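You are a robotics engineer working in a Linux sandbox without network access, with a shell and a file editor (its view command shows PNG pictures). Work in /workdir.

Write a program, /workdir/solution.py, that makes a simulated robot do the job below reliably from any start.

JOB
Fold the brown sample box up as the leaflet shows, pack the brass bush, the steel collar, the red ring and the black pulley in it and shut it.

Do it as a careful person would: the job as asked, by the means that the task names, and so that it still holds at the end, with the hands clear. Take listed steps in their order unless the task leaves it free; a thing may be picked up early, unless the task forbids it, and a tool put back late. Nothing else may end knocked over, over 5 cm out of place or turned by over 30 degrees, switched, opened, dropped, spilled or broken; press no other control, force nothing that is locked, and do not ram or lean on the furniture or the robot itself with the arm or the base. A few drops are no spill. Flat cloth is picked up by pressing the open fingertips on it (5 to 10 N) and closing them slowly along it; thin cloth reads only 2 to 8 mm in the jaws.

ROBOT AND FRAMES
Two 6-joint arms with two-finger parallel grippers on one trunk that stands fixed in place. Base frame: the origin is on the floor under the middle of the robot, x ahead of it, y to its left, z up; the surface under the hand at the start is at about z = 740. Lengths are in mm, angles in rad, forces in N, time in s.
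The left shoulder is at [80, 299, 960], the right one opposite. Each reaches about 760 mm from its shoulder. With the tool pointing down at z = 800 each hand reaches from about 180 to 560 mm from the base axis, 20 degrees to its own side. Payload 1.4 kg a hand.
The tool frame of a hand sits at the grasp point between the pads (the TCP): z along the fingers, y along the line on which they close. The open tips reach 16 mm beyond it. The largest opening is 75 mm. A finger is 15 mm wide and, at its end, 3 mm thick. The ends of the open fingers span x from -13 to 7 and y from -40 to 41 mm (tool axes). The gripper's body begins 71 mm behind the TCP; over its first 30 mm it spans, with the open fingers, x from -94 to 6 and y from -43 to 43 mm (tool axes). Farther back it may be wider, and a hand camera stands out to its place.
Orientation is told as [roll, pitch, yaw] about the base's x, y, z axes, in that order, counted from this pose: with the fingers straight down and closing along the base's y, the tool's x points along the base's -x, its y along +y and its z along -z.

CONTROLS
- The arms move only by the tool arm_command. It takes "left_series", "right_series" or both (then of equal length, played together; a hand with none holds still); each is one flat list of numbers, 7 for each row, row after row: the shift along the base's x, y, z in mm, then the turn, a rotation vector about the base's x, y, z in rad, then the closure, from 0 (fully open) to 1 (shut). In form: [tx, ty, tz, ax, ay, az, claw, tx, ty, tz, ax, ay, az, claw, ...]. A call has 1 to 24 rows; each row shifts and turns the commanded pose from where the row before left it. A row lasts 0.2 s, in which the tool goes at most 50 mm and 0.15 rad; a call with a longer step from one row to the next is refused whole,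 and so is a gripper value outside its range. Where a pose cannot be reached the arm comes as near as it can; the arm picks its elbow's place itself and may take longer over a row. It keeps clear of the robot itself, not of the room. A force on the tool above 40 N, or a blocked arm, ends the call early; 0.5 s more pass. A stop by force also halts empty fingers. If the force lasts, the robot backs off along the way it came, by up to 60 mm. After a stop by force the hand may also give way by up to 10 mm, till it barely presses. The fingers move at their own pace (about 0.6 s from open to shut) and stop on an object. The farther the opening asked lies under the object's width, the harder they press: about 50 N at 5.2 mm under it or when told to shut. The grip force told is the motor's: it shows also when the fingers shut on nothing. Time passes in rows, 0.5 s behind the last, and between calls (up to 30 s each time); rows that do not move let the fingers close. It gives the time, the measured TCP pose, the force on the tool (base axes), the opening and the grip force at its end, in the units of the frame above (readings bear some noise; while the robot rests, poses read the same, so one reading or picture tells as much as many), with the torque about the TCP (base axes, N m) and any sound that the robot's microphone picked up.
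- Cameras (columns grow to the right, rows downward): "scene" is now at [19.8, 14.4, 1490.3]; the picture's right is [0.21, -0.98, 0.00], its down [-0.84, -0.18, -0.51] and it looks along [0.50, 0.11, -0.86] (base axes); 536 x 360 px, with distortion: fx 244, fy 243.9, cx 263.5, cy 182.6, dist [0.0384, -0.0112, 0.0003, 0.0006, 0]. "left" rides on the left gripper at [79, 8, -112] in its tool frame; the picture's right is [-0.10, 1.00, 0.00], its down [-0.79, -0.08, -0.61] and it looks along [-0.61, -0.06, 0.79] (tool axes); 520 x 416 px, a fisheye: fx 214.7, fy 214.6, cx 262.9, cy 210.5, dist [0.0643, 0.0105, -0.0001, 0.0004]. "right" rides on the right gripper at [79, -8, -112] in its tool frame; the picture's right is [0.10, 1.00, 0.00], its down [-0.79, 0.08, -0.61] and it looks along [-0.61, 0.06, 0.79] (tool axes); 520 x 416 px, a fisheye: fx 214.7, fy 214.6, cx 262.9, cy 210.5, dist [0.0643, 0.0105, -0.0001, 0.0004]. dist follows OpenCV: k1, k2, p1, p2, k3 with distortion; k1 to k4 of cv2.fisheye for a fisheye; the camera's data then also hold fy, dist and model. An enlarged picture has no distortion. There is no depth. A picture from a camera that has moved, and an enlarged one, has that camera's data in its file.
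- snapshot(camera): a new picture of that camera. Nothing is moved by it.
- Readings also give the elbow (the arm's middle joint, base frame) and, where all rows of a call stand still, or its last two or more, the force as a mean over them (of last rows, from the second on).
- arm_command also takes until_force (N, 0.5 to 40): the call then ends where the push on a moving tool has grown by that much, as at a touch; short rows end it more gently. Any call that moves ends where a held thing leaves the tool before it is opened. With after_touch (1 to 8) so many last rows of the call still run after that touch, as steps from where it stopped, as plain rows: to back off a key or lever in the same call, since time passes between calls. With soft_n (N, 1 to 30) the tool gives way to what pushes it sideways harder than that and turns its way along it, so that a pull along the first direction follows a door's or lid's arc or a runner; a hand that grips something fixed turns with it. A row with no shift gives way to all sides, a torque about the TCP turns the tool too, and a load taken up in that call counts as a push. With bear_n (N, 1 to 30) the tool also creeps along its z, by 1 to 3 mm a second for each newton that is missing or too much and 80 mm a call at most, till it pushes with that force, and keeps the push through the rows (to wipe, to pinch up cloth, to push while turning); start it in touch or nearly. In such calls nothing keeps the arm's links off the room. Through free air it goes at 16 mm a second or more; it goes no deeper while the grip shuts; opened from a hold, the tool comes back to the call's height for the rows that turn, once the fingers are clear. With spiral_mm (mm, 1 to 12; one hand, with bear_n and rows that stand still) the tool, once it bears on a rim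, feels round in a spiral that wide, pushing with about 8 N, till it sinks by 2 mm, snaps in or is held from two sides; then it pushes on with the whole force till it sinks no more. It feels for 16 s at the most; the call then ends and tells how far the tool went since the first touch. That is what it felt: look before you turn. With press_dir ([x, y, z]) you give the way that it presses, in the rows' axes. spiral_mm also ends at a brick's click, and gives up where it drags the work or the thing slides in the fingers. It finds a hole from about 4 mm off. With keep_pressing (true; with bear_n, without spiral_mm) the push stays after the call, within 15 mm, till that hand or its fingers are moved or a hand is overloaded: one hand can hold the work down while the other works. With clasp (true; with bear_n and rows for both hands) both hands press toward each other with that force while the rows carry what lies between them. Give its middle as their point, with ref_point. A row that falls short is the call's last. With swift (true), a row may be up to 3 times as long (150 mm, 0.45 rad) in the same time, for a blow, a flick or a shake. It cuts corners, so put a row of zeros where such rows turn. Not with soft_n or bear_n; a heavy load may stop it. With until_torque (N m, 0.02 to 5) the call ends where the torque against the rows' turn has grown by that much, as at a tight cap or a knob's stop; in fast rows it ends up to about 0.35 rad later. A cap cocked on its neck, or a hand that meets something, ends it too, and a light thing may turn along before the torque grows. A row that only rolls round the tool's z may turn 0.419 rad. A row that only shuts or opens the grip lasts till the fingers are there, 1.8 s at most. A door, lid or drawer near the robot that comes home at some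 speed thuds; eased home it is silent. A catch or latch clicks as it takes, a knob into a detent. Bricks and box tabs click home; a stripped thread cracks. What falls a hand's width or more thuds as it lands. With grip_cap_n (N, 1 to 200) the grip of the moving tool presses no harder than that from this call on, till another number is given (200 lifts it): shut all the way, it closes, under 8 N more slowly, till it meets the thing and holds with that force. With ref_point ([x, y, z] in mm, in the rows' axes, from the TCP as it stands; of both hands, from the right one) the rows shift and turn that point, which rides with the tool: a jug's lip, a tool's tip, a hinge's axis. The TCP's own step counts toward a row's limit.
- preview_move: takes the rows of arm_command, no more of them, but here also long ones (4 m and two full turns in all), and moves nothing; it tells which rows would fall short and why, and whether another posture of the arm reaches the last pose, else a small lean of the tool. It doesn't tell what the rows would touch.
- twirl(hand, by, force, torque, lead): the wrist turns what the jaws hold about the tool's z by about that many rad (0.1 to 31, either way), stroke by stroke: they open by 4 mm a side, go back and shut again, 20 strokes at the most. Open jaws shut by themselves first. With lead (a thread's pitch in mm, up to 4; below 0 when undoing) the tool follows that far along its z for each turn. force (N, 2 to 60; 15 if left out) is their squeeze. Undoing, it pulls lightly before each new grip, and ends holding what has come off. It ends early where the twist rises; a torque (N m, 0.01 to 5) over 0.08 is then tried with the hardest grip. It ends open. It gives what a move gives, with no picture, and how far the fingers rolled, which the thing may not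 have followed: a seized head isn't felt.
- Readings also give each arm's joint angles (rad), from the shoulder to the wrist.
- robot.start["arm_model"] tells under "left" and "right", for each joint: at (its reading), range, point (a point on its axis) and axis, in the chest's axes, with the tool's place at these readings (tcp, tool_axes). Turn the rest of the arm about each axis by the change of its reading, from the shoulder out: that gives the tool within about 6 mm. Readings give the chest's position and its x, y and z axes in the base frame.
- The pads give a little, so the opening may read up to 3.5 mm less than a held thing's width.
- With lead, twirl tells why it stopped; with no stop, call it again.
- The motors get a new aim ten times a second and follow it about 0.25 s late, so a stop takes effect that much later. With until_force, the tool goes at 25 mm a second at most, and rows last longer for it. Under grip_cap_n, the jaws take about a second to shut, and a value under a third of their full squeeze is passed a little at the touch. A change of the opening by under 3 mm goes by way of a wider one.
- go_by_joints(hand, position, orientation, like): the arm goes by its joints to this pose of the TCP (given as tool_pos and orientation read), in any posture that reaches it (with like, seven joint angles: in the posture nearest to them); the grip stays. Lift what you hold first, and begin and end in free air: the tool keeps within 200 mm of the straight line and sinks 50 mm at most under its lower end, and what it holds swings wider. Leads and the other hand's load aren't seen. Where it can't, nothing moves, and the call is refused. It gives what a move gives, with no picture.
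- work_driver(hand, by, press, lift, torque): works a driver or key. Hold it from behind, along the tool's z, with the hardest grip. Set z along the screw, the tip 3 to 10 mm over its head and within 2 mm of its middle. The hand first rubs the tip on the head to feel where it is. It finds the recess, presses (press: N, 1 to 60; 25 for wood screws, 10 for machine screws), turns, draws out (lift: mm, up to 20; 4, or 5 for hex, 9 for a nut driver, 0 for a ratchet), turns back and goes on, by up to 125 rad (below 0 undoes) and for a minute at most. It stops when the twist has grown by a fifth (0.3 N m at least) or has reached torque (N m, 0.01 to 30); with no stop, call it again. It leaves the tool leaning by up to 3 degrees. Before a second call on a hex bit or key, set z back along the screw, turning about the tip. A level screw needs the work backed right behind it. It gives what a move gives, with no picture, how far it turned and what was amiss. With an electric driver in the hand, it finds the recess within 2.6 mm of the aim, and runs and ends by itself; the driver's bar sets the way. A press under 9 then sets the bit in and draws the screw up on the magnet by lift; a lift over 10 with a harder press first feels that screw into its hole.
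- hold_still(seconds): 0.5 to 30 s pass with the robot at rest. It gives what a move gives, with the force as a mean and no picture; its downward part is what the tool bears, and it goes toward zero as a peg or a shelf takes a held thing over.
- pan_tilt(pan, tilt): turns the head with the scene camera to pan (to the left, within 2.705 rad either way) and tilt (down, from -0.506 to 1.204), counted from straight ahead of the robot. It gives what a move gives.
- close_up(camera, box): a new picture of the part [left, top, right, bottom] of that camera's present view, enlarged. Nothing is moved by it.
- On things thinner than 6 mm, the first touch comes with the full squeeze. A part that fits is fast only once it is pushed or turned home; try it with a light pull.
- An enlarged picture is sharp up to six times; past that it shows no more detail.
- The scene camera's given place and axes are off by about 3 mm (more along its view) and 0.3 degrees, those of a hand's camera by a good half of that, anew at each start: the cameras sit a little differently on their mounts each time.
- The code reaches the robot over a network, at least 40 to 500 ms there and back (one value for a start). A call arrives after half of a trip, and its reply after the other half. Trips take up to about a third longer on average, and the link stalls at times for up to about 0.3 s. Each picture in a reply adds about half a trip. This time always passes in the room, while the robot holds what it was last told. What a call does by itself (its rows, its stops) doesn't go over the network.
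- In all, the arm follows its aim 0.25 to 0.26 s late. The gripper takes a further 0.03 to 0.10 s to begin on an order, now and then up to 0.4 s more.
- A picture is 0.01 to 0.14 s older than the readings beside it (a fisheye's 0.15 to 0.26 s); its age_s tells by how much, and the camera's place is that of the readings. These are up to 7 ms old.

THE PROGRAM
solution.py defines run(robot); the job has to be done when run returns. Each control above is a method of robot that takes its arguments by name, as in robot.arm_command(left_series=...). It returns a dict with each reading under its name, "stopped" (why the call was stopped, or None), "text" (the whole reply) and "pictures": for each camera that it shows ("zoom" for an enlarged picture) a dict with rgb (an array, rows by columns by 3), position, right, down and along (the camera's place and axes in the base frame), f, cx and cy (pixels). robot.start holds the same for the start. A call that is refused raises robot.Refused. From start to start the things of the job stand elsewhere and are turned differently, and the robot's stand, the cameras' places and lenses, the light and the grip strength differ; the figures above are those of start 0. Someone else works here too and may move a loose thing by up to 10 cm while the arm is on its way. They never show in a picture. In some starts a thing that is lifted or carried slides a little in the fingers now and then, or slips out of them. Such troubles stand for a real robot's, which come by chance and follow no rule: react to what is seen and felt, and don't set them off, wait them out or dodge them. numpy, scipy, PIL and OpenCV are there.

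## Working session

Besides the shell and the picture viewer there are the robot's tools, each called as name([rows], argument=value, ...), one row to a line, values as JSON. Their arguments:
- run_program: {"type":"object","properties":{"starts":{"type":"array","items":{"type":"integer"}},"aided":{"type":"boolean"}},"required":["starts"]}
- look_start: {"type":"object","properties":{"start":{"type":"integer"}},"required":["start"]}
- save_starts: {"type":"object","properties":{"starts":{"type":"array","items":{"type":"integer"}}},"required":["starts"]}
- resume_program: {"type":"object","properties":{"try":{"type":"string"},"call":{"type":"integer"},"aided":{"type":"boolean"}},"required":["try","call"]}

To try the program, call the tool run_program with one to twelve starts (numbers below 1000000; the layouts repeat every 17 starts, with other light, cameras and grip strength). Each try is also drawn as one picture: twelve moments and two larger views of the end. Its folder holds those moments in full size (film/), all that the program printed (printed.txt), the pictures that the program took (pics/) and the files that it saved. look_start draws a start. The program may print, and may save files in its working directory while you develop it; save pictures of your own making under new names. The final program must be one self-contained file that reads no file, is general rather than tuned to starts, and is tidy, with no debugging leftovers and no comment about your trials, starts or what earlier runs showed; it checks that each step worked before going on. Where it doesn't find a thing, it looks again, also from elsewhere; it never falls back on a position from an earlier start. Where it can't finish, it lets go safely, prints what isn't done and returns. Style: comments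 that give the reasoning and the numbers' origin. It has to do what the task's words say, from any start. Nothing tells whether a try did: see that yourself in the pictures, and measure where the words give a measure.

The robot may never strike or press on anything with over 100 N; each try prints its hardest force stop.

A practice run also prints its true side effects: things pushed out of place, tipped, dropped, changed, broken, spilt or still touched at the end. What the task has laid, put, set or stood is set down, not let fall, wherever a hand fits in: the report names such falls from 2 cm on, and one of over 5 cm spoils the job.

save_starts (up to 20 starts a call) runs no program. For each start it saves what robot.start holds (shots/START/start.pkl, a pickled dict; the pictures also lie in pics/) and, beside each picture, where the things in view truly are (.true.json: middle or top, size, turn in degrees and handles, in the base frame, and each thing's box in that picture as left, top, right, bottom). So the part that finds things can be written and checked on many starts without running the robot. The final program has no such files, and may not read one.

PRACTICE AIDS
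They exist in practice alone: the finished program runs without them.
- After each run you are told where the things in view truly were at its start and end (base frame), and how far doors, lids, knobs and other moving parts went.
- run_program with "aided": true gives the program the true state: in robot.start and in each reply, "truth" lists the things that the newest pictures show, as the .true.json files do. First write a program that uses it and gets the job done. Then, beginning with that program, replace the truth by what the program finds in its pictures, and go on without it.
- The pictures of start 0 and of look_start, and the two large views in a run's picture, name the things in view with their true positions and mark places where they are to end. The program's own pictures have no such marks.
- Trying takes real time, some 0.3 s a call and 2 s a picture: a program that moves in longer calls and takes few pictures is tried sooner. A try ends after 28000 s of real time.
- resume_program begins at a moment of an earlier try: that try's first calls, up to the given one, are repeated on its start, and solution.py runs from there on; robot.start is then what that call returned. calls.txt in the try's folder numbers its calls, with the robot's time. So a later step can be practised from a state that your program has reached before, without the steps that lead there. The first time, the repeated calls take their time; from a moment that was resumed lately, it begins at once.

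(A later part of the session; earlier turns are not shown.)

```bash
cd /workdir; cat dev/core.py
```

```text
import cv2
import numpy as np
from scipy.spatial import cKDTree
from scipy.spatial.transform import Rotation

rad, deg = np.radians, np.degrees
X, Y, Z = np.eye(3)
HANDS = ('left', 'right')
TABLE = 740.0   # height of the bench top, from the job sheet
CARD = 3.0      # thickness of the board


# ---------------------------------------------------------------- small geometry

def unit(v):
    return v / (np.linalg.norm(v, axis=-1, keepdims=True) + 1e-12)


def turn(axis, angle):
    """Rotation matrix about a unit axis."""
    c, s = np.cos(angle), np.sin(angle)
    x, y, z = axis
    k = 1 - c
    return np.array([[c + x * x * k, x * y * k - z * s, x * z * k + y * s],
                     [y * x * k + z * s, c + y * y * k, y * z * k - x * s],
                     [z * x * k - y * s, z * y * k + x * s, c + z * z * k]])


def from_vector(v):
    angle = np.linalg.norm(v)
    return turn(np.asarray(v) / angle, angle) if angle > 1e-12 else np.eye(3)


def to_vector(R):
    return Rotation.from_matrix(R).as_rotvec()


def in_polygon(poly, pts):
    a, b, y = poly, np.roll(poly, -1, 0), pts[:, 1:2]
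    rise = np.where(b[:, 1] == a[:, 1], 1e-9, b[:, 1] - a[:, 1])
    cross = ((a[:, 1] > y) != (b[:, 1] > y)) & (pts[:, :1] < a[:, 0] + (b[:, 0] - a[:, 0]) * (y - a[:, 1]) / rise)
    return cross.sum(1) % 2 == 1


# ---------------------------------------------------------------- the box

class Panel:
    """One flat piece of the blank. Its hinge runs through `at`; `out` points from there into the piece."""

    def __init__(self, parent, at, out, outline, slots=()):
        self.parent = parent
        self.at, self.out = np.array([*at, 0.]), np.array([*out, 0.])
        self.axis = np.cross(self.out, Z)
        self.poly = np.array(outline, float)
        self.width = ((self.poly - self.at[:2]) @ self.out[:2]).max()
        pts, normals, in_slot = [], [], []
        for k, ring in enumerate([self.poly, *map(np.array, slots)]):
            for a, b in zip(ring, np.roll(ring, -1, 0)):
                length = np.linalg.norm(b - a)
                n = max(1, round(length / 6)) if length > 8 or k else 0
                pts += [[*(a + (b - a) * (i + .5) / n), 0] for i in range(n)]
                normals += [[(b - a)[1] / length, (a - b)[0] / length, 0]] * n
                in_slot += [k > 0] * n
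        self.rim, self.rim_normal, self.in_slot = np.array(pts), np.array(normals), np.array(in_slot)
        low, high = self.poly.min(0) + 2, self.poly.max(0)
        grid = np.mgrid[low[0]:high[0]:9, low[1]:high[1]:9].reshape(2, -1).T
        grid = grid[in_polygon(self.poly, grid)]
        self.face = np.c_[grid, np.zeros(len(grid))]


def cut_pattern():
    """The blank as measured on enlarged pictures (mm). Origin: middle of the floor; v runs toward the lid."""
    def both(half):
        return half + [(-u, v) for u, v in half[::-1]]

    slots = [[(u, -72.7), (u, -68.3), (u + 37, -68.3), (u + 37, -72.7)] for u in (-69, 32)]
    p = {'floor': Panel(None, (0, 0), (0, 1), both([(91.5, -76.5), (91.5, 76.5)]), slots),
         'front': Panel('floor', (0, -76.5), (0, -1), both([(91.5, -125), (91.5, -76.5)])),
         'top': Panel('front', (0, -125), (0, -1), both([(89, -131), (89, -125)])),
         'inner': Panel('top', (0, -131), (0, -1), both(
             [(33.5, -178), (35.5, -181), (65.5, -181), (67.5, -178), (86.3, -178), (88.7, -131)])),
         'back': Panel('floor', (0, 76.5), (0, 1), both([(91.5, 76.5), (91.5, 125)])),
         'lid': Panel('back', (0, 125), (0, 1), both([(87.5, 125), (87.5, 268)])),
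         'flap': Panel('lid', (0, 268), (0, 1), both([(82, 268), (71, 307)]))}
    for s, k in ((1, '+'), (-1, '-')):
        def side(outline):
            return [(s * u, v) for u, v in outline][::s]

        p['side' + k] = Panel('floor', (s * 91.5, 0), (s, 0), side(
            [(91.5, -73.5), (139.5, -73.5), (139.5, 73.5), (91.5, 73.5)]))
        p['front ear' + k] = Panel('side' + k, (s * 116, -73.5), (0, -1), side(
            [(94.5, -133.5), (128, -133.5), (137.5, -113.5), (137.5, -73.5), (94.5, -73.5)]))
        p['back ear' + k] = Panel('side' + k, (s * 116, 73.5), (0, 1), side(
            [(94.5, 73.5), (137.5, 73.5), (137.5, 108.3), (128, 128.3), (94.5, 128.3)]))
        p['wing' + k] = Panel('lid', (s * 87.5, 210), (s, 0), side(
            [(87.5, 130.5), (95, 132), (103, 138), (116, 153), (127, 175), (127, 245), (87.5, 260)]))
    return p


PANELS = cut_pattern()
HINGES = list(PANELS)[1:]


def ancestry(name):
    return [] if name == 'floor' else [name] + ancestry(PANELS[name].parent)


def place_panels(pose, angles):
    """For each panel (R, t) that takes points of the flat pattern (z = 0 mid-card) to the base frame."""
    frames = {'floor': (turn(Z, pose[2]), np.array([pose[0], pose[1], TABLE + CARD / 2]))}
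    for name in HINGES:
        p = PANELS[name]
        R, t = frames[p.parent]
        fold = turn(p.axis, rad(angles[name]))
        frames[name] = R @ fold, t + R @ (p.at - fold @ p.at)
    return frames


def card_depth(frames, eye, pts):
    """How far along the ray from the eye through each point card is first met, in mm past that point."""
    rays = pts - eye
    far = np.linalg.norm(rays, axis=1)
    depth = np.full(len(pts), np.inf)
    for name, (R, t) in frames.items():
        o, d = (eye - t) @ R, rays @ R
        k = (np.sign(o[2]) * CARD / 2 - o[2]) / np.where(abs(d[:, 2]) < 1e-9, 1e-9, d[:, 2])
        hit = (k > 0) & in_polygon(PANELS[name].poly, o[:2] + d[:, :2] * k[:, None])
        depth[hit] = np.minimum(depth[hit], ((k - 1) * far)[hit])
    return depth


# ---------------------------------------------------------------- the arms

class Chain:
    """Kinematics of one arm from robot.start['arm_model']; its third entry is a joint this arm lacks."""
    USED = [0, 1, 3, 4, 5, 6]

    def __init__(self, model, chest):
        self.at, self.range = np.array(model['at'])[self.USED], np.array(model['range'])[self.USED]
        self.point = np.array(model['point'])[self.USED] + chest
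        self.axis = unit(np.array(model['axis'])[self.USED])
        self.tcp = np.array(model['tcp']) + chest
        self.R = Rotation.from_matrix(np.array(model['tool_axes']).T).as_matrix()

    def forward(self, q):
        """TCP, tool axes, and a point on and the direction of every joint's axis."""
        R, t, points, axes = np.eye(3), np.zeros(3), np.empty((6, 3)), np.empty((6, 3))
        for i in range(6):
            points[i], axes[i] = R @ self.point[i] + t, R @ self.axis[i]
            R = R @ turn(self.axis[i], q[i] - self.at[i])
            t = points[i] - R @ self.point[i]
        return R @ self.tcp + t, R @ self.R, points, axes

    def inverse(self, p, R, q, offsets=0):
        """Joint angles nearest to q for a tool pose, and the miss in mm (200 mm stand for 1 rad).
        Where the true angles are off their readings, the joints' ends are off by as much."""
        for _ in range(40):
            p1, R1, points, axes = self.forward(q)
            miss = np.r_[p - p1, 200 * to_vector(R @ R1.T)]
            if np.linalg.norm(miss) < 0.05:
                break
            J = np.c_[np.cross(axes, p1 - points), 200 * axes].T
            step = np.linalg.solve(J.T @ J + 25 * np.eye(6), J.T @ miss)
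            q, before = np.clip(q + step * min(1, 0.5 / abs(step).max()), *self.range.T + offsets), q
            if abs(q - before).max() < 1e-4:
                break
        return q, np.linalg.norm(miss)


def read_pose(reply, hand):
    R = Rotation.from_euler('xyz', reply[hand + '_orientation']).as_matrix() @ np.diag([-1., 1, -1])
    return np.array(reply[hand + '_tool_pos']), R


# ---------------------------------------------------------------- pictures

class View:
    """A picture with its camera. `tint` is about +0.3 on brown card, 0 on grey and -0.3 on the green bench."""

    def __init__(self, picture, cast=None):
        self.data = picture
        self.eye = np.array(picture['position'], float)
        self.R = Rotation.from_matrix(np.array([picture[k] for k in ('right', 'down', 'along')]).T).as_matrix()
        self.rgb = cv2.GaussianBlur(picture['rgb'].astype(np.float32), (0, 0), 0.7)
        r, g, b = np.moveaxis(self.rgb + 8, 2, 0)
        tint, yellow = np.log(r / np.sqrt(g * b)), np.log(g / b)
        if cast is None:
            # Each camera has its own colour cast, but card always lies 0.57 in tint and 0.25 in yellow above
            # the bench: the commonest such pair of colours is those two.
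            count = np.histogram2d(tint[g > 40], yellow[g > 40], (120, 80), [(-0.5, 0.7), (-0.25, 0.55)])[0]
            count = cv2.GaussianBlur(count, (0, 0), 1.5)
            pairs = count[:-57, :-25] * np.sqrt(count[57:, 25:])
            cast = np.array(np.unravel_index(pairs.argmax(), pairs.shape)) / 100 - [0.22, 0.255]
        self.cast = cast
        self.tint, self.yellow = (tint - cast[0]).astype(np.float32), (yellow - cast[1]).astype(np.float32)
        self.warmth = (r * np.exp(-cast[0]) - (g + b) / 2).astype(np.float32)
        self.shade = np.log(r + g + b).astype(np.float32)

    def project(self, pts):
        d = self.data
        x, y, z = np.moveaxis((pts - self.eye) @ self.R, -1, 0)
        k = d.get('dist')
        if d.get('model') == 'fisheye':
            r = np.hypot(x, y) + 1e-9
            t = np.arctan2(r, z)
            scale = t * (1 + k[0] * t ** 2 + k[1] * t ** 4 + k[2] * t ** 6 + k[3] * t ** 8) / r
            a, b = x * scale, y * scale
        else:
            a, b = x / np.maximum(z, 1), y / np.maximum(z, 1)
            if d.get('model') == 'radial':
                r2 = np.minimum(a * a + b * b, 3)
                scale = 1 + k[0] * r2 + k[1] * r2 ** 2 + k[4] * r2 ** 3
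                a, b = (a * scale + 2 * k[2] * a * b + k[3] * (r2 + 2 * a * a),
                        b * scale + k[2] * (r2 + 2 * b * b) + 2 * k[3] * a * b)
        return np.stack([d['f'] * a + d['cx'], d.get('fy', d['f']) * b + d['cy']], -1)

    @staticmethod
    def sample(plane, px):
        """Values of an image plane at pixel positions of shape (n, m, 2); NaN outside the picture."""
        px = px.astype(np.float32)
        return cv2.remap(plane, px[..., 0], px[..., 1], cv2.INTER_LINEAR, borderValue=np.nan)


FREE, ON_CARD, SLOT = range(3)   # what lies behind an edge: the room, more card, the inside of a slot


def outline(view, frames):
    """Visible points on the card's edges: owner panel, place, pixel, outward image normal, kind of edge."""
    owner = np.concatenate([[i] * len(p.rim) for i, p in enumerate(PANELS.values())])
    slot = np.concatenate([p.in_slot for p in PANELS.values()])
    pts = np.concatenate([PANELS[n].rim @ R.T + t for n, (R, t) in frames.items()])
    out = np.concatenate([PANELS[n].rim_normal @ R.T for n, (R, t) in frames.items()])
    face = np.array([R[:, 2] for R, t in frames.values()])[owner]
    ray, along = unit(pts - view.eye), np.cross(face, out)
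    across = unit(np.cross(along, ray))
    across *= np.sign((across * out).sum(1))[:, None]
    # Of the two corners of the cut edge, the one that sticks out farther makes the outline.
    pts = pts + face * np.where(slot, 1, np.sign((face * across).sum(1)))[:, None] * CARD / 2
    behind = np.minimum(card_depth(frames, view.eye, pts + across), card_depth(frames, view.eye, pts + 5 * across))
    keep = ((behind > np.where(slot, -8, 12)) & (card_depth(frames, view.eye, pts - across) > -8)
            & (abs((along * ray).sum(1)) < 0.95) & (~slot | (np.linalg.norm(pts - view.eye, axis=1) < 1.3 * view.data['f'])))
    kind = np.where(slot, SLOT, np.where(np.isinf(behind), FREE, ON_CARD))
    owner, pts, across, along, kind = (a[keep] for a in (owner, pts, across, along, kind))
    px = view.project(pts)
    tangent = unit(view.project(pts + along) - px)
    normal = np.c_[tangent[:, 1], -tangent[:, 0]]
    normal *= np.sign((normal * (view.project(pts + across) - px)).sum(1))[:, None]
    return owner, pts, px, normal, kind


def edge_strength(view, px, normal, kind, reach):
    """Evidence (0..1) for a card edge at each half pixel within `reach` along the normals."""
    offsets = np.arange(-reach - 3, reach + 3.01, 0.5)
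    line = px[:, None] + offsets[None, :, None] * normal[:, None]
    tint, warmth, shade = (view.sample(plane, line) for plane in (view.tint, view.warmth, view.shade))
    with np.errstate(invalid='ignore'):
        inside, beyond, darker = tint[:, :-12] > 0.15, tint[:, 12:], shade[:, 4:-8] - shade[:, 8:-4]
        # The robot is dark grey: an edge against it is its own outline, not the card's.
        room = (beyond < -0.1) | ((beyond < 0.12) & (shade[:, :-12] - shade[:, 12:] < 0.8))
        step = (warmth[:, 4:-8] - warmth[:, 8:-4]) / (abs(warmth[:, :-12]) + abs(warmth[:, 12:]) + 15)
        evidence = np.choose(kind[:, None], [step * room, abs(darker) * 3 * (beyond > 0.15), darker.clip(0, 0.7)])
    return offsets[6:-6], np.nan_to_num(evidence * inside)


class Tracker:
    """Kalman filter over the box (place, turn, 14 creases) and the errors of both arms and the head camera.

    An arm's error is a set of joint offsets: a lasting part, and a part that holds near the last look only
    (play and sag change with the posture). So a look from a hand gives that hand's place relative to the box.
    """
    POSE, ANGLES, HEAD = slice(0, 3), slice(3, 17), slice(17, 23)
    LASTING = {'left': slice(23, 29), 'right': slice(29, 35)}
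    LOCAL = {'left': slice(35, 41), 'right': slice(41, 47)}
    LOCAL_SPREAD = np.array([.005, .005, .008, .015, .015, .015])

    def __init__(self, chains):
        self.chains = chains
        self.x = np.zeros(47)
        # The job sheet's figures: head camera 3 mm and 0.3 degrees, hands 2 to 6 degrees in all.
        self.P = np.diag(np.r_[20, 20, .1, [.3] * 14, [3] * 3, [.005] * 3, [.02, .03, .03, .05, .03, .03] * 2,
                               self.LOCAL_SPREAD, self.LOCAL_SPREAD] ** 2)
        self.casts = {}

    @property
    def pose(self):
        return self.x[self.POSE]

    @property
    def angles(self):
        return dict(zip(HINGES, self.x[self.ANGLES]))

    def frames(self, **changed):
        return place_panels(self.pose, {**self.angles, **changed})

    def offsets(self, hand):
        return self.x[self.LASTING[hand]] + self.x[self.LOCAL[hand]]

    def forget(self, index, value, spread):
        self.x[index] = value
        self.P[index, :] = self.P[:, index] = 0
        self.P[index, index] = np.square(spread)

    def set_angle(self, name, value, spread):
        self.forget(3 + HINGES.index(name), value, spread)

    def spread(self, name):
        i = 3 + HINGES.index(name)
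        return np.sqrt(self.P[i, i])

    def loosen(self, mm, turned):
        self.P[[0, 1, 2], [0, 1, 2]] += np.square([mm, mm, turned])

    def view(self, picture, camera, q=None):
        """Wrap a new picture; q: the joint readings of the hand that carries the camera."""
        view = View(picture, self.casts.get(camera))
        self.casts[camera] = view.cast
        view.camera, view.q, view.given = camera, q, (view.eye, view.R)
        if camera in HANDS:
            self.forget(np.r_[self.LOCAL[camera]], 0, self.LOCAL_SPREAD)
        self.correct(view)
        return view

    def correct(self, view):
        eye, R = view.given
        if view.camera in HANDS:
            chain = self.chains[view.camera]
            p0, R0 = chain.forward(view.q)[:2]
            p1, R1, view.points, view.axes = chain.forward(view.q + self.offsets(view.camera))
            view.eye, view.R = p1 + R1 @ R0.T @ (eye - p0), R1 @ R0.T @ R
        else:
            view.eye, view.R = eye + self.x[self.HEAD][:3], from_vector(self.x[self.HEAD][3:]) @ R

    def jacobian(self, view, frames, owner, pts, px, normal):
        """How far each outline point moves along its image normal for a unit change of each state."""
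        g = np.stack([((view.project(pts + 0.1 * e) - px) * normal).sum(1) / 0.1 for e in np.eye(3)], 1)

        def swing(point, axis):
            return (np.cross(axis, pts - point) * g).sum(1)

        J = np.zeros((len(pts), len(self.x)))
        J[:, :2], J[:, 2] = g[:, :2], swing(frames['floor'][1], Z)
        for i, name in enumerate(HINGES):
            R, t = frames[name]
            carried = np.array([name in ancestry(other) for other in PANELS])[owner]
            J[:, 3 + i] = carried * rad(swing(R @ PANELS[name].at + t, R @ PANELS[name].axis))
        if view.camera in HANDS:
            J[:, self.LASTING[view.camera]] = J[:, self.LOCAL[view.camera]] = np.stack(
                [-swing(p, a) for p, a in zip(view.points, view.axes)], 1)
        else:
            J[:, self.HEAD] = -np.c_[g, np.stack([swing(view.eye, e) for e in np.eye(3)], 1)]
        return J

    def fit(self, view, reaches=(24, 16, 10, 6, 4, 3, 2)):
        """Pull the model onto the edges in the picture; returns the share and number of edge points met."""
        x0, weight0 = self.x.copy(), np.linalg.inv(self.P)
        for reach in reaches:
            self.correct(view)
            frames = self.frames()
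            owner, pts, px, normal, kind = outline(view, frames)
            if len(pts) < 10:
                self.x = x0
                return 0, 0
            offsets, strength = edge_strength(view, px, normal, kind, reach)
            best = (strength * np.exp(-(offsets / (1.5 * reach)) ** 2)).argmax(1).clip(2, len(offsets) - 3)
            near = np.take_along_axis(strength, best[:, None] + np.arange(-2, 3), 1)
            peak = (near - near[:, 2:3] / 2).clip(0)
            error = offsets[best] + 0.5 * (peak @ np.arange(-2, 3)) / (peak.sum(1) + 1e-9)
            # Card on card is a faint cue that creases and shadows mimic: trust it only close up, and less.
            trust = (near[:, 2] > 0.15) * np.choose(kind, [1, 0.3 * (reach <= 6), 0.6 * (reach <= 10)])
            J = self.jacobian(view, frames, owner, pts, px, normal)
            sigma, step = max(reach / 3, 0.8), np.zeros(len(x0))
            for _ in range(6):
                # Neighbouring points share their errors, so four of them count as one.
                w = trust / (1 + ((error - J @ step) / (1.5 * sigma)) ** 2) ** 2 / sigma ** 2 / 4
                information = J.T @ (J * w[:, None]) + weight0
                step = np.linalg.solve(information, J.T @ (w * error) - weight0 @ (self.x - x0))
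            self.x = self.x + step
        self.P = np.linalg.inv(information)
        self.correct(view)
        met = (trust > 0) & (abs(error - J @ step) < 1.5)
        # A point that should be card but shows bench, or the other way round, speaks against the fit.
        with np.errstate(invalid='ignore'):
            tint = view.sample(view.tint, px[:, None] + np.array([-4, 4])[None, :, None] * normal[:, None])
            wrong = (kind != SLOT) & (tint[:, 0] < -0.15) | (kind == FREE) & (tint[:, 1] > 0.2)
        return met.sum() / max(1, met.sum() + (wrong & ~met).sum()), int((met & (kind != ON_CARD)).sum())

    def follow(self, view):
        """Fit a picture; where that goes badly, try again with more doubt about the creases and the place.
        A fit that stays bad is not believed. Returns whether the box was recognised."""
        x0, P0, best = self.x, self.P, (0, self.x, self.P)
        for doubt, radius in ((0, 0), (1, 0), (1, 48), (1, 132)):
            self.x, self.P = x0.copy(), P0.copy()
            self.loosen(12 * doubt, 0.06 * doubt)
            for i, (name, angle) in enumerate(self.angles.items(), 3):
                if doubt and self.spread(name) > 3:
                    self.set_angle(name, angle, 25)
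                elif angle > 5:
                    # A folded crease creeps, and a neighbour's fold may have pushed it.
                    self.P[i, i] += (6 if doubt else 1) ** 2
            if radius:
                self.correct(view)
                self.search(view, self.pose[:2], radius, self.pose[2] + rad(np.arange(-4, 5) * radius / 22))
            share, count = self.fit(view)
            if count > 30 and share > best[0] + 0.02:
                best = share, self.x, self.P
            if best[0] > 0.93:
                break
        self.x, self.P = best[1:] if best[0] > 0.8 else (x0, P0)
        self.correct(view)
        self.share = best[0], count, doubt + radius
        return best[0] > 0.8

    def search(self, view, centre, radius, turns):
        """Coarse place and turn of the box from its colour: card inside the outline, none just outside."""
        frames = place_panels((0, 0, 0), self.angles)
        inner = np.concatenate([PANELS[n].face @ R.T + t for n, (R, t) in frames.items()])[::4]
        outer = np.concatenate([(PANELS[n].rim + 12 * PANELS[n].rim_normal) @ R.T + t
                                for n, (R, t) in frames.items()])
        evidence = np.clip(view.tint / 0.2, -1, 1)
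        best = (-np.inf, None)
        for pitch, spin in ((12, turns), (4, rad([-4, -2, 0, 2, 4]))):
            shifts = np.mgrid[-radius:radius + 1:pitch, -radius:radius + 1:pitch, :1].reshape(3, -1).T + [*centre, 0]
            for yaw in spin + (0 if best[1] is None else best[1][2]):
                R = turn(Z, yaw)
                rim = outer[np.isinf(card_depth(frames, (view.eye - [*centre, 0]) @ R, outer))][::2]
                seen = [np.nan_to_num(view.sample(evidence, view.project(p @ R.T + shifts[:, None])))
                        for p in (inner, rim)]
                score = seen[0].mean(1) - seen[1].mean(1)
                if score.max() > best[0]:
                    best = score.max(), np.r_[shifts[score.argmax(), :2], yaw]
            centre, radius = best[1][:2], 12
        self.forget(np.arange(3), best[1], [8, 8, 0.04])
        return best[0]


# ---------------------------------------------------------------- the parts

# Radius and height of the widest face that shows from above (the bush's is its foot flange), height of the
# fingertips that hold it (over that flange), and the width that they then read. Measured on enlarged pictures.
PARTS = {'brass bush': (21, 3, 8, 28), 'steel collar': (20, 17, 2, 40),
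         'red ring': (23, 18, 2, 46), 'black pulley': (24, 18, 2, 48)}
ROUND = np.array([turn(Z, a) @ X for a in np.arange(20) * np.pi / 10])


def likeness(view, name, places, within, without):
    """How well the picture shows a part standing at each place: its colour so many mm within its rim and the
    ground's so many without. Gives the share of the rim where both hold, and the mean step in colour there.
    Places above the bench's top are on card."""
    radius, height = PARTS[name][:2]
    far = ((places - view.eye) @ ROUND.T > 0)[..., None]
    inside = view.project(places[:, None] + (radius - within) * ROUND + height * Z)
    outside = view.project(places[:, None] + (radius + without) * ROUND + far * 19 * Z)
    planes = view.tint, view.yellow, view.shade
    (tint, yellow, shade), beyond = (np.nan_to_num([view.sample(p, px) for p in planes]) for px in (inside, outside))
    brighter = shade - beyond[2]
    card, boxed = (beyond[0] > 0.17) & (beyond[0] < 0.5), places[:, 2:] > TABLE + 1
    # A part on the bench may stand close beside the blank; between the two colours lies a blurred seam.
    ground = np.where(boxed, card, np.maximum(beyond[0] < -0.16, 0.7 * card))
    # Steel and the pulley's glossy top mirror the room; in the box, their grey alone sets them off.
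    colour = {'brass bush': (yellow > 0.36) & (tint > 0.3),
              'red ring': (tint > 0.5) & (yellow < 0.3),
              'steel collar': (abs(tint) < 0.17) & (brighter > -0.3 - 0.6 * boxed),
              'black pulley': (tint < 0.12) & (brighter < -0.25 + 0.25 * boxed)}[name]
    step = np.linalg.norm([tint - beyond[0], yellow - beyond[1], 0.4 * brighter], axis=0)
    return (colour * ground * np.tanh(step / 0.12)).mean(1), (colour * ground * step).mean(1)


def find_part(view, name, centre, reach, taken=()):
    """Where the part stands, within `reach` (x, y) of `centre` and not on a place that another one has taken,
    and how sure that is (0..1)."""
    places = np.mgrid[-reach[0]:reach[0] + 1:5, -reach[1]:reach[1] + 1:5, :1].reshape(3, -1).T + centre
    for other in taken:
        places = places[np.linalg.norm(places - other, axis=1) > 28]
    # Colours bleed over some three pixels, which from afar is a centimetre.
    pixel = np.linalg.norm(centre - view.eye) / view.data['f']
    score = np.concatenate([likeness(view, name, some, 6, 4 + 2.5 * pixel)[0] for some in np.array_split(places, 4)])
    places = places[score.argmax()] + np.mgrid[-10:11, -10:11, :1].reshape(3, -1).T
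    pixel = np.linalg.norm(places[0] - view.eye) / view.data['f']
    sharp = likeness(view, name, places, 1.5 + pixel, 1.5 + pixel)[1]
    weight = (sharp - 0.85 * sharp.max()).clip(1e-9)
    return weight @ places / weight.sum(), score.max()
```

```bash
cd /workdir; cat dev/rig.py
```

```text
import re
import time
from contextlib import suppress
from core import *

# ---------------------------------------------------------------- moving

TIP = np.array([0, 0, 16.])                         # end of the shut fingers, in the tool frame
STIFFNESS = np.array([80, 80, 80, 10, 10, 10]) * 1e3  # N mm per rad, from how far a pushing arm trails its aim
DOWN = np.diag([-1., 1, -1])                        # tool axes with the fingers straight down
SHORT = r'(left|right) hand out of reach.*?\(row (\d+): .*?short by ([\d.]+) mm and ([\d.]+) rad'


class Trouble(Exception):
    """A move or a step did not go as planned."""


def leaning(yaw, lean=0, toward=0):
    """Tool turned by yaw about the vertical, its body then leant toward a compass direction (all degrees)."""
    return from_vector(rad(lean) * turn(Z, rad(toward)) @ Y) @ turn(Z, rad(yaw)) @ DOWN


class Rig:
    """The robot, with what has been seen of its errors and of the box."""

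    def __init__(self, robot):
        self.robot, self.reply = robot, robot.start
        chest = np.array(robot.start['chest position'])
        self.chains = {h: Chain(robot.start['arm_model'][h], chest) for h in HANDS}
        self.box = Tracker(self.chains)
        self.sent = {h: read_pose(self.reply, h) for h in HANDS}
        self.opening = {h: 75. for h in HANDS}
        self.lag = {h: np.zeros(6) for h in HANDS}
        self.clicks = 0

    def call(self, name, **arguments):
        try:
            reply = getattr(self.robot, name)(**arguments)
        except self.robot.Refused as refusal:
            raise Trouble(str(refusal))
        self.reply = {**self.reply, **reply}
        self.clicks += sum(line.count('click') for line in re.findall(r'heard:.*', reply['text']))
        return reply

    def joints(self, hand):
        read = np.array(self.reply[hand + '_joint angles'])[Chain.USED]
        return self.chains[hand].inverse(*read_pose(self.reply, hand), read)[0]

    def width(self, hand):
        return self.reply[hand + '_grip_width']

    def where(self, hand, at=TIP):
        """True place of a point of the tool, and the tool's true axes."""
        p, R = self.chains[hand].forward(self.joints(hand) + self.box.offsets(hand))[:2]
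        return p + R @ at, R

    def picture(self, camera):
        # A hand camera's picture is up to 0.26 s old: it must not date from the end of the last move.
        time.sleep(0.3)
        picture = self.call('snapshot', camera=camera)['pictures'][camera]
        return self.box.view(picture, camera, self.joints(camera) if camera in HANDS else None)

    def look(self, camera):
        """Bring the box up to date from a new picture; the head camera helps where a hand's has lost it."""
        for eye in (camera, 'scene', camera):
            if self.box.follow(self.picture(eye)) and eye == camera:
                return
        raise Trouble('the box is not recognised')

    def solve(self, hand, point, R, at=TIP):
        """True joint angles that put the tool point `at` on `point`; None where there are none."""
        now = self.joints(hand)
        for seed in (now, np.r_[now[:5], 0]):
            q, miss = self.chains[hand].inverse(point - R @ at, R, seed, self.box.offsets(hand))
            if miss < 1:
                return q

    def reaches(self, hand, poses, spare=0.06):
        """Whether all (point, R) are within reach with `spare` rad left in each joint for sag and pushing."""
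        low, high = self.chains[hand].range.T + self.box.offsets(hand)
        solutions = (self.solve(hand, *pose) for pose in poses)
        return all(q is not None and (q > low + spare).all() and (q < high - spare).all() for q in solutions)

    def aim(self, hand, point, R, at=TIP, force=None, moment=0, opening=None):
        """The pose to send so that the tool point `at` truly comes to `point` and exerts a force (N) and a
        moment (N mm) there: the joints are springs, so each is sent its torque's worth beyond the place."""
        chain, q = self.chains[hand], self.solve(hand, point, R, at)
        if q is None:
            raise Trouble(f'the {hand} hand does not reach {np.round(point)}')
        if force is not None:
            points, axes = chain.forward(q)[2:]
            q = q + (axes * (np.cross(point - points, force) + moment)).sum(1) / STIFFNESS
        return *chain.forward(q - self.box.offsets(hand) + self.lag[hand])[:2], opening

    def steps(self, hand, way, step, spin):
        """A way cut into aims that lie at most `step` mm and `spin` rad apart."""
        (p, R), opening, aims = self.sent[hand], self.opening[hand], []
        for p1, R1, opening1 in way:
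            opening1 = opening if opening1 is None else opening1
            swing = to_vector(R1 @ R.T)
            n = int(max(1, np.ceil(np.linalg.norm(p1 - p) / step), np.ceil(np.linalg.norm(swing) / spin)))
            # The fingers open in step with the way, but shut in one go: only that gives their full squeeze.
            first = min(opening1, max(opening, self.width(hand))) if opening1 > opening else opening1
            aims += [(p + k * (p1 - p), from_vector(k * swing) @ R, first + k * (opening1 - first))
                     for k in np.arange(1, n + 1) / n]
            p, R, opening = p1, R1, opening1
        return aims

    def rows(self, hand, aims):
        before = [self.sent[hand], *aims]
        return [float(x) for (p1, R1, opening), (p, R, *_) in zip(aims, before)
                for x in (*p1 - p, *to_vector(R1 @ R.T), np.clip(1 - opening / 75, 0, 1))]

    def move(self, ways, step=45, spin=0.14, **options):
        """Send each hand along its way, a list of aims, by at most `step` mm and `spin` rad a row."""
        while any(ways.values()):
            ways = {h: self.steps(h, way or [(*self.sent[h], None)], step, spin) for h, way in ways.items()}
            count = min(24, max(map(len, ways.values())))
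            part = {h: (way + way[-1:] * count)[:count] for h, way in ways.items()}
            reply = self.call('arm_command', **{h + '_series': self.rows(h, part[h]) for h in ways}, **options)
            short = {h: (int(row), float(mm), float(angle)) for h, row, mm, angle in re.findall(SHORT, reply['text'])}
            # A row that falls short is the call's last, and the aim stays at the nearest pose within reach.
            count = min([count] + [row for row, _, _ in short.values()])
            for h in ways:
                (p, R, self.opening[h]), (p1, R1) = part[h][count - 1], read_pose(reply, h)
                _, mm, angle = short.get(h, (0, 0, 0))
                self.sent[h] = p + mm * unit(p1 - p), from_vector(angle * unit(to_vector(R1 @ R.T))) @ R
            if 'commanded pose is now the measured' in reply['text']:
                # A stop takes the load off both arms; one that only holds the work down has to bear on it again.
                idle = {h: [(*self.sent[h], None)] for h in HANDS if h not in ways}
                self.sent = {h: read_pose(reply, h) for h in HANDS}
                self.move(idle, step=6)
            # Aims lie beyond their poses by the load's worth, and ways through the air have room to spare.
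            if reply['stopped'] or any(mm > (25 if step > 30 else 8) or angle > 0.15 for _, mm, angle in short.values()):
                raise Trouble(reply['stopped'] or 'a pose was out of reach')
            ways = {h: way[count:] for h, way in ways.items()}

    def meets_body(self, hand, point, R, at):
        """Whether the robot would refuse to press down at a pose because the hand comes too near its trunk."""
        way = self.route(hand, point + 50 * Z, R, at, 75)[:-2] + [self.aim(hand, point, R, at, -4 * Z, opening=75)]
        rows = self.rows(hand, self.steps(hand, way, np.inf, np.inf))
        return "robot's body" in self.call('preview_move', **{hand + '_series': rows})['text']

    def push(self, hand, way, **options):
        """A move on which card may spring out of the jaws: that stops the robot, but here it is no loss."""
        for _ in range(4):
            try:
                return self.move({hand: way}, **options)
            except Trouble as trouble:
                if 'left the tool' not in str(trouble):
                    raise
                way = way[-1:]

    def wait(self, seconds):
        self.call('hold_still', seconds=seconds)

    def grip(self, hand, opening, **options):
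        self.move({hand: [(*self.sent[hand], opening)]}, **options)

    def route(self, hand, point, R, at=TIP, opening=None, clear=70):
        """Aims that take the hand up till its tips are `clear` mm over the bench, across and down to a pose.
        The way across is straight in the joints, so that no joint meets its end on it."""
        chain = self.chains[hand]

        def raised(p, R):
            return p + Z * max(0, TABLE + clear - (p + R @ TIP)[2]), R

        goal = self.aim(hand, point, R, at, opening=opening)
        first = chain.inverse(*raised(*self.sent[hand]), self.joints(hand))[0]
        last = chain.inverse(*raised(*goal[:2]), self.solve(hand, point, R, at))[0]
        count = int(abs(last - first).max() / 0.4) + 2
        way = [(*raised(*chain.forward(q)[:2]), None) for q in np.linspace(first, last, count)]
        # The goal is repeated for two rows, in which the arm comes to rest.
        return way[:-1] + [(*way[-1][:2], opening)] + [goal] * 3

    def learn_lag(self, hand):
        """In free air the gap between the aim and the reading is sag and friction; later aims allow for it."""
        q = self.joints(hand)
        self.lag[hand] = self.chains[hand].inverse(*self.sent[hand], q)[0] - q

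    def travel(self, hand, point, R, at=TIP, opening=None, clear=70):
        self.move({hand: self.route(hand, point, R, at, opening, clear)}, grip_cap_n=200)
        self.learn_lag(hand)

    def settle(self, hand, point, R, at=TIP, within=1.5, tries=2):
        """Go the last bit to a pose in free air and work off what sag and friction leave of the way."""
        for _ in range(tries):
            self.move({hand: [self.aim(hand, point, R, at)] * 2}, step=15)
            self.learn_lag(hand)
            if np.linalg.norm(self.where(hand, at)[0] - point) < within:
                break
```

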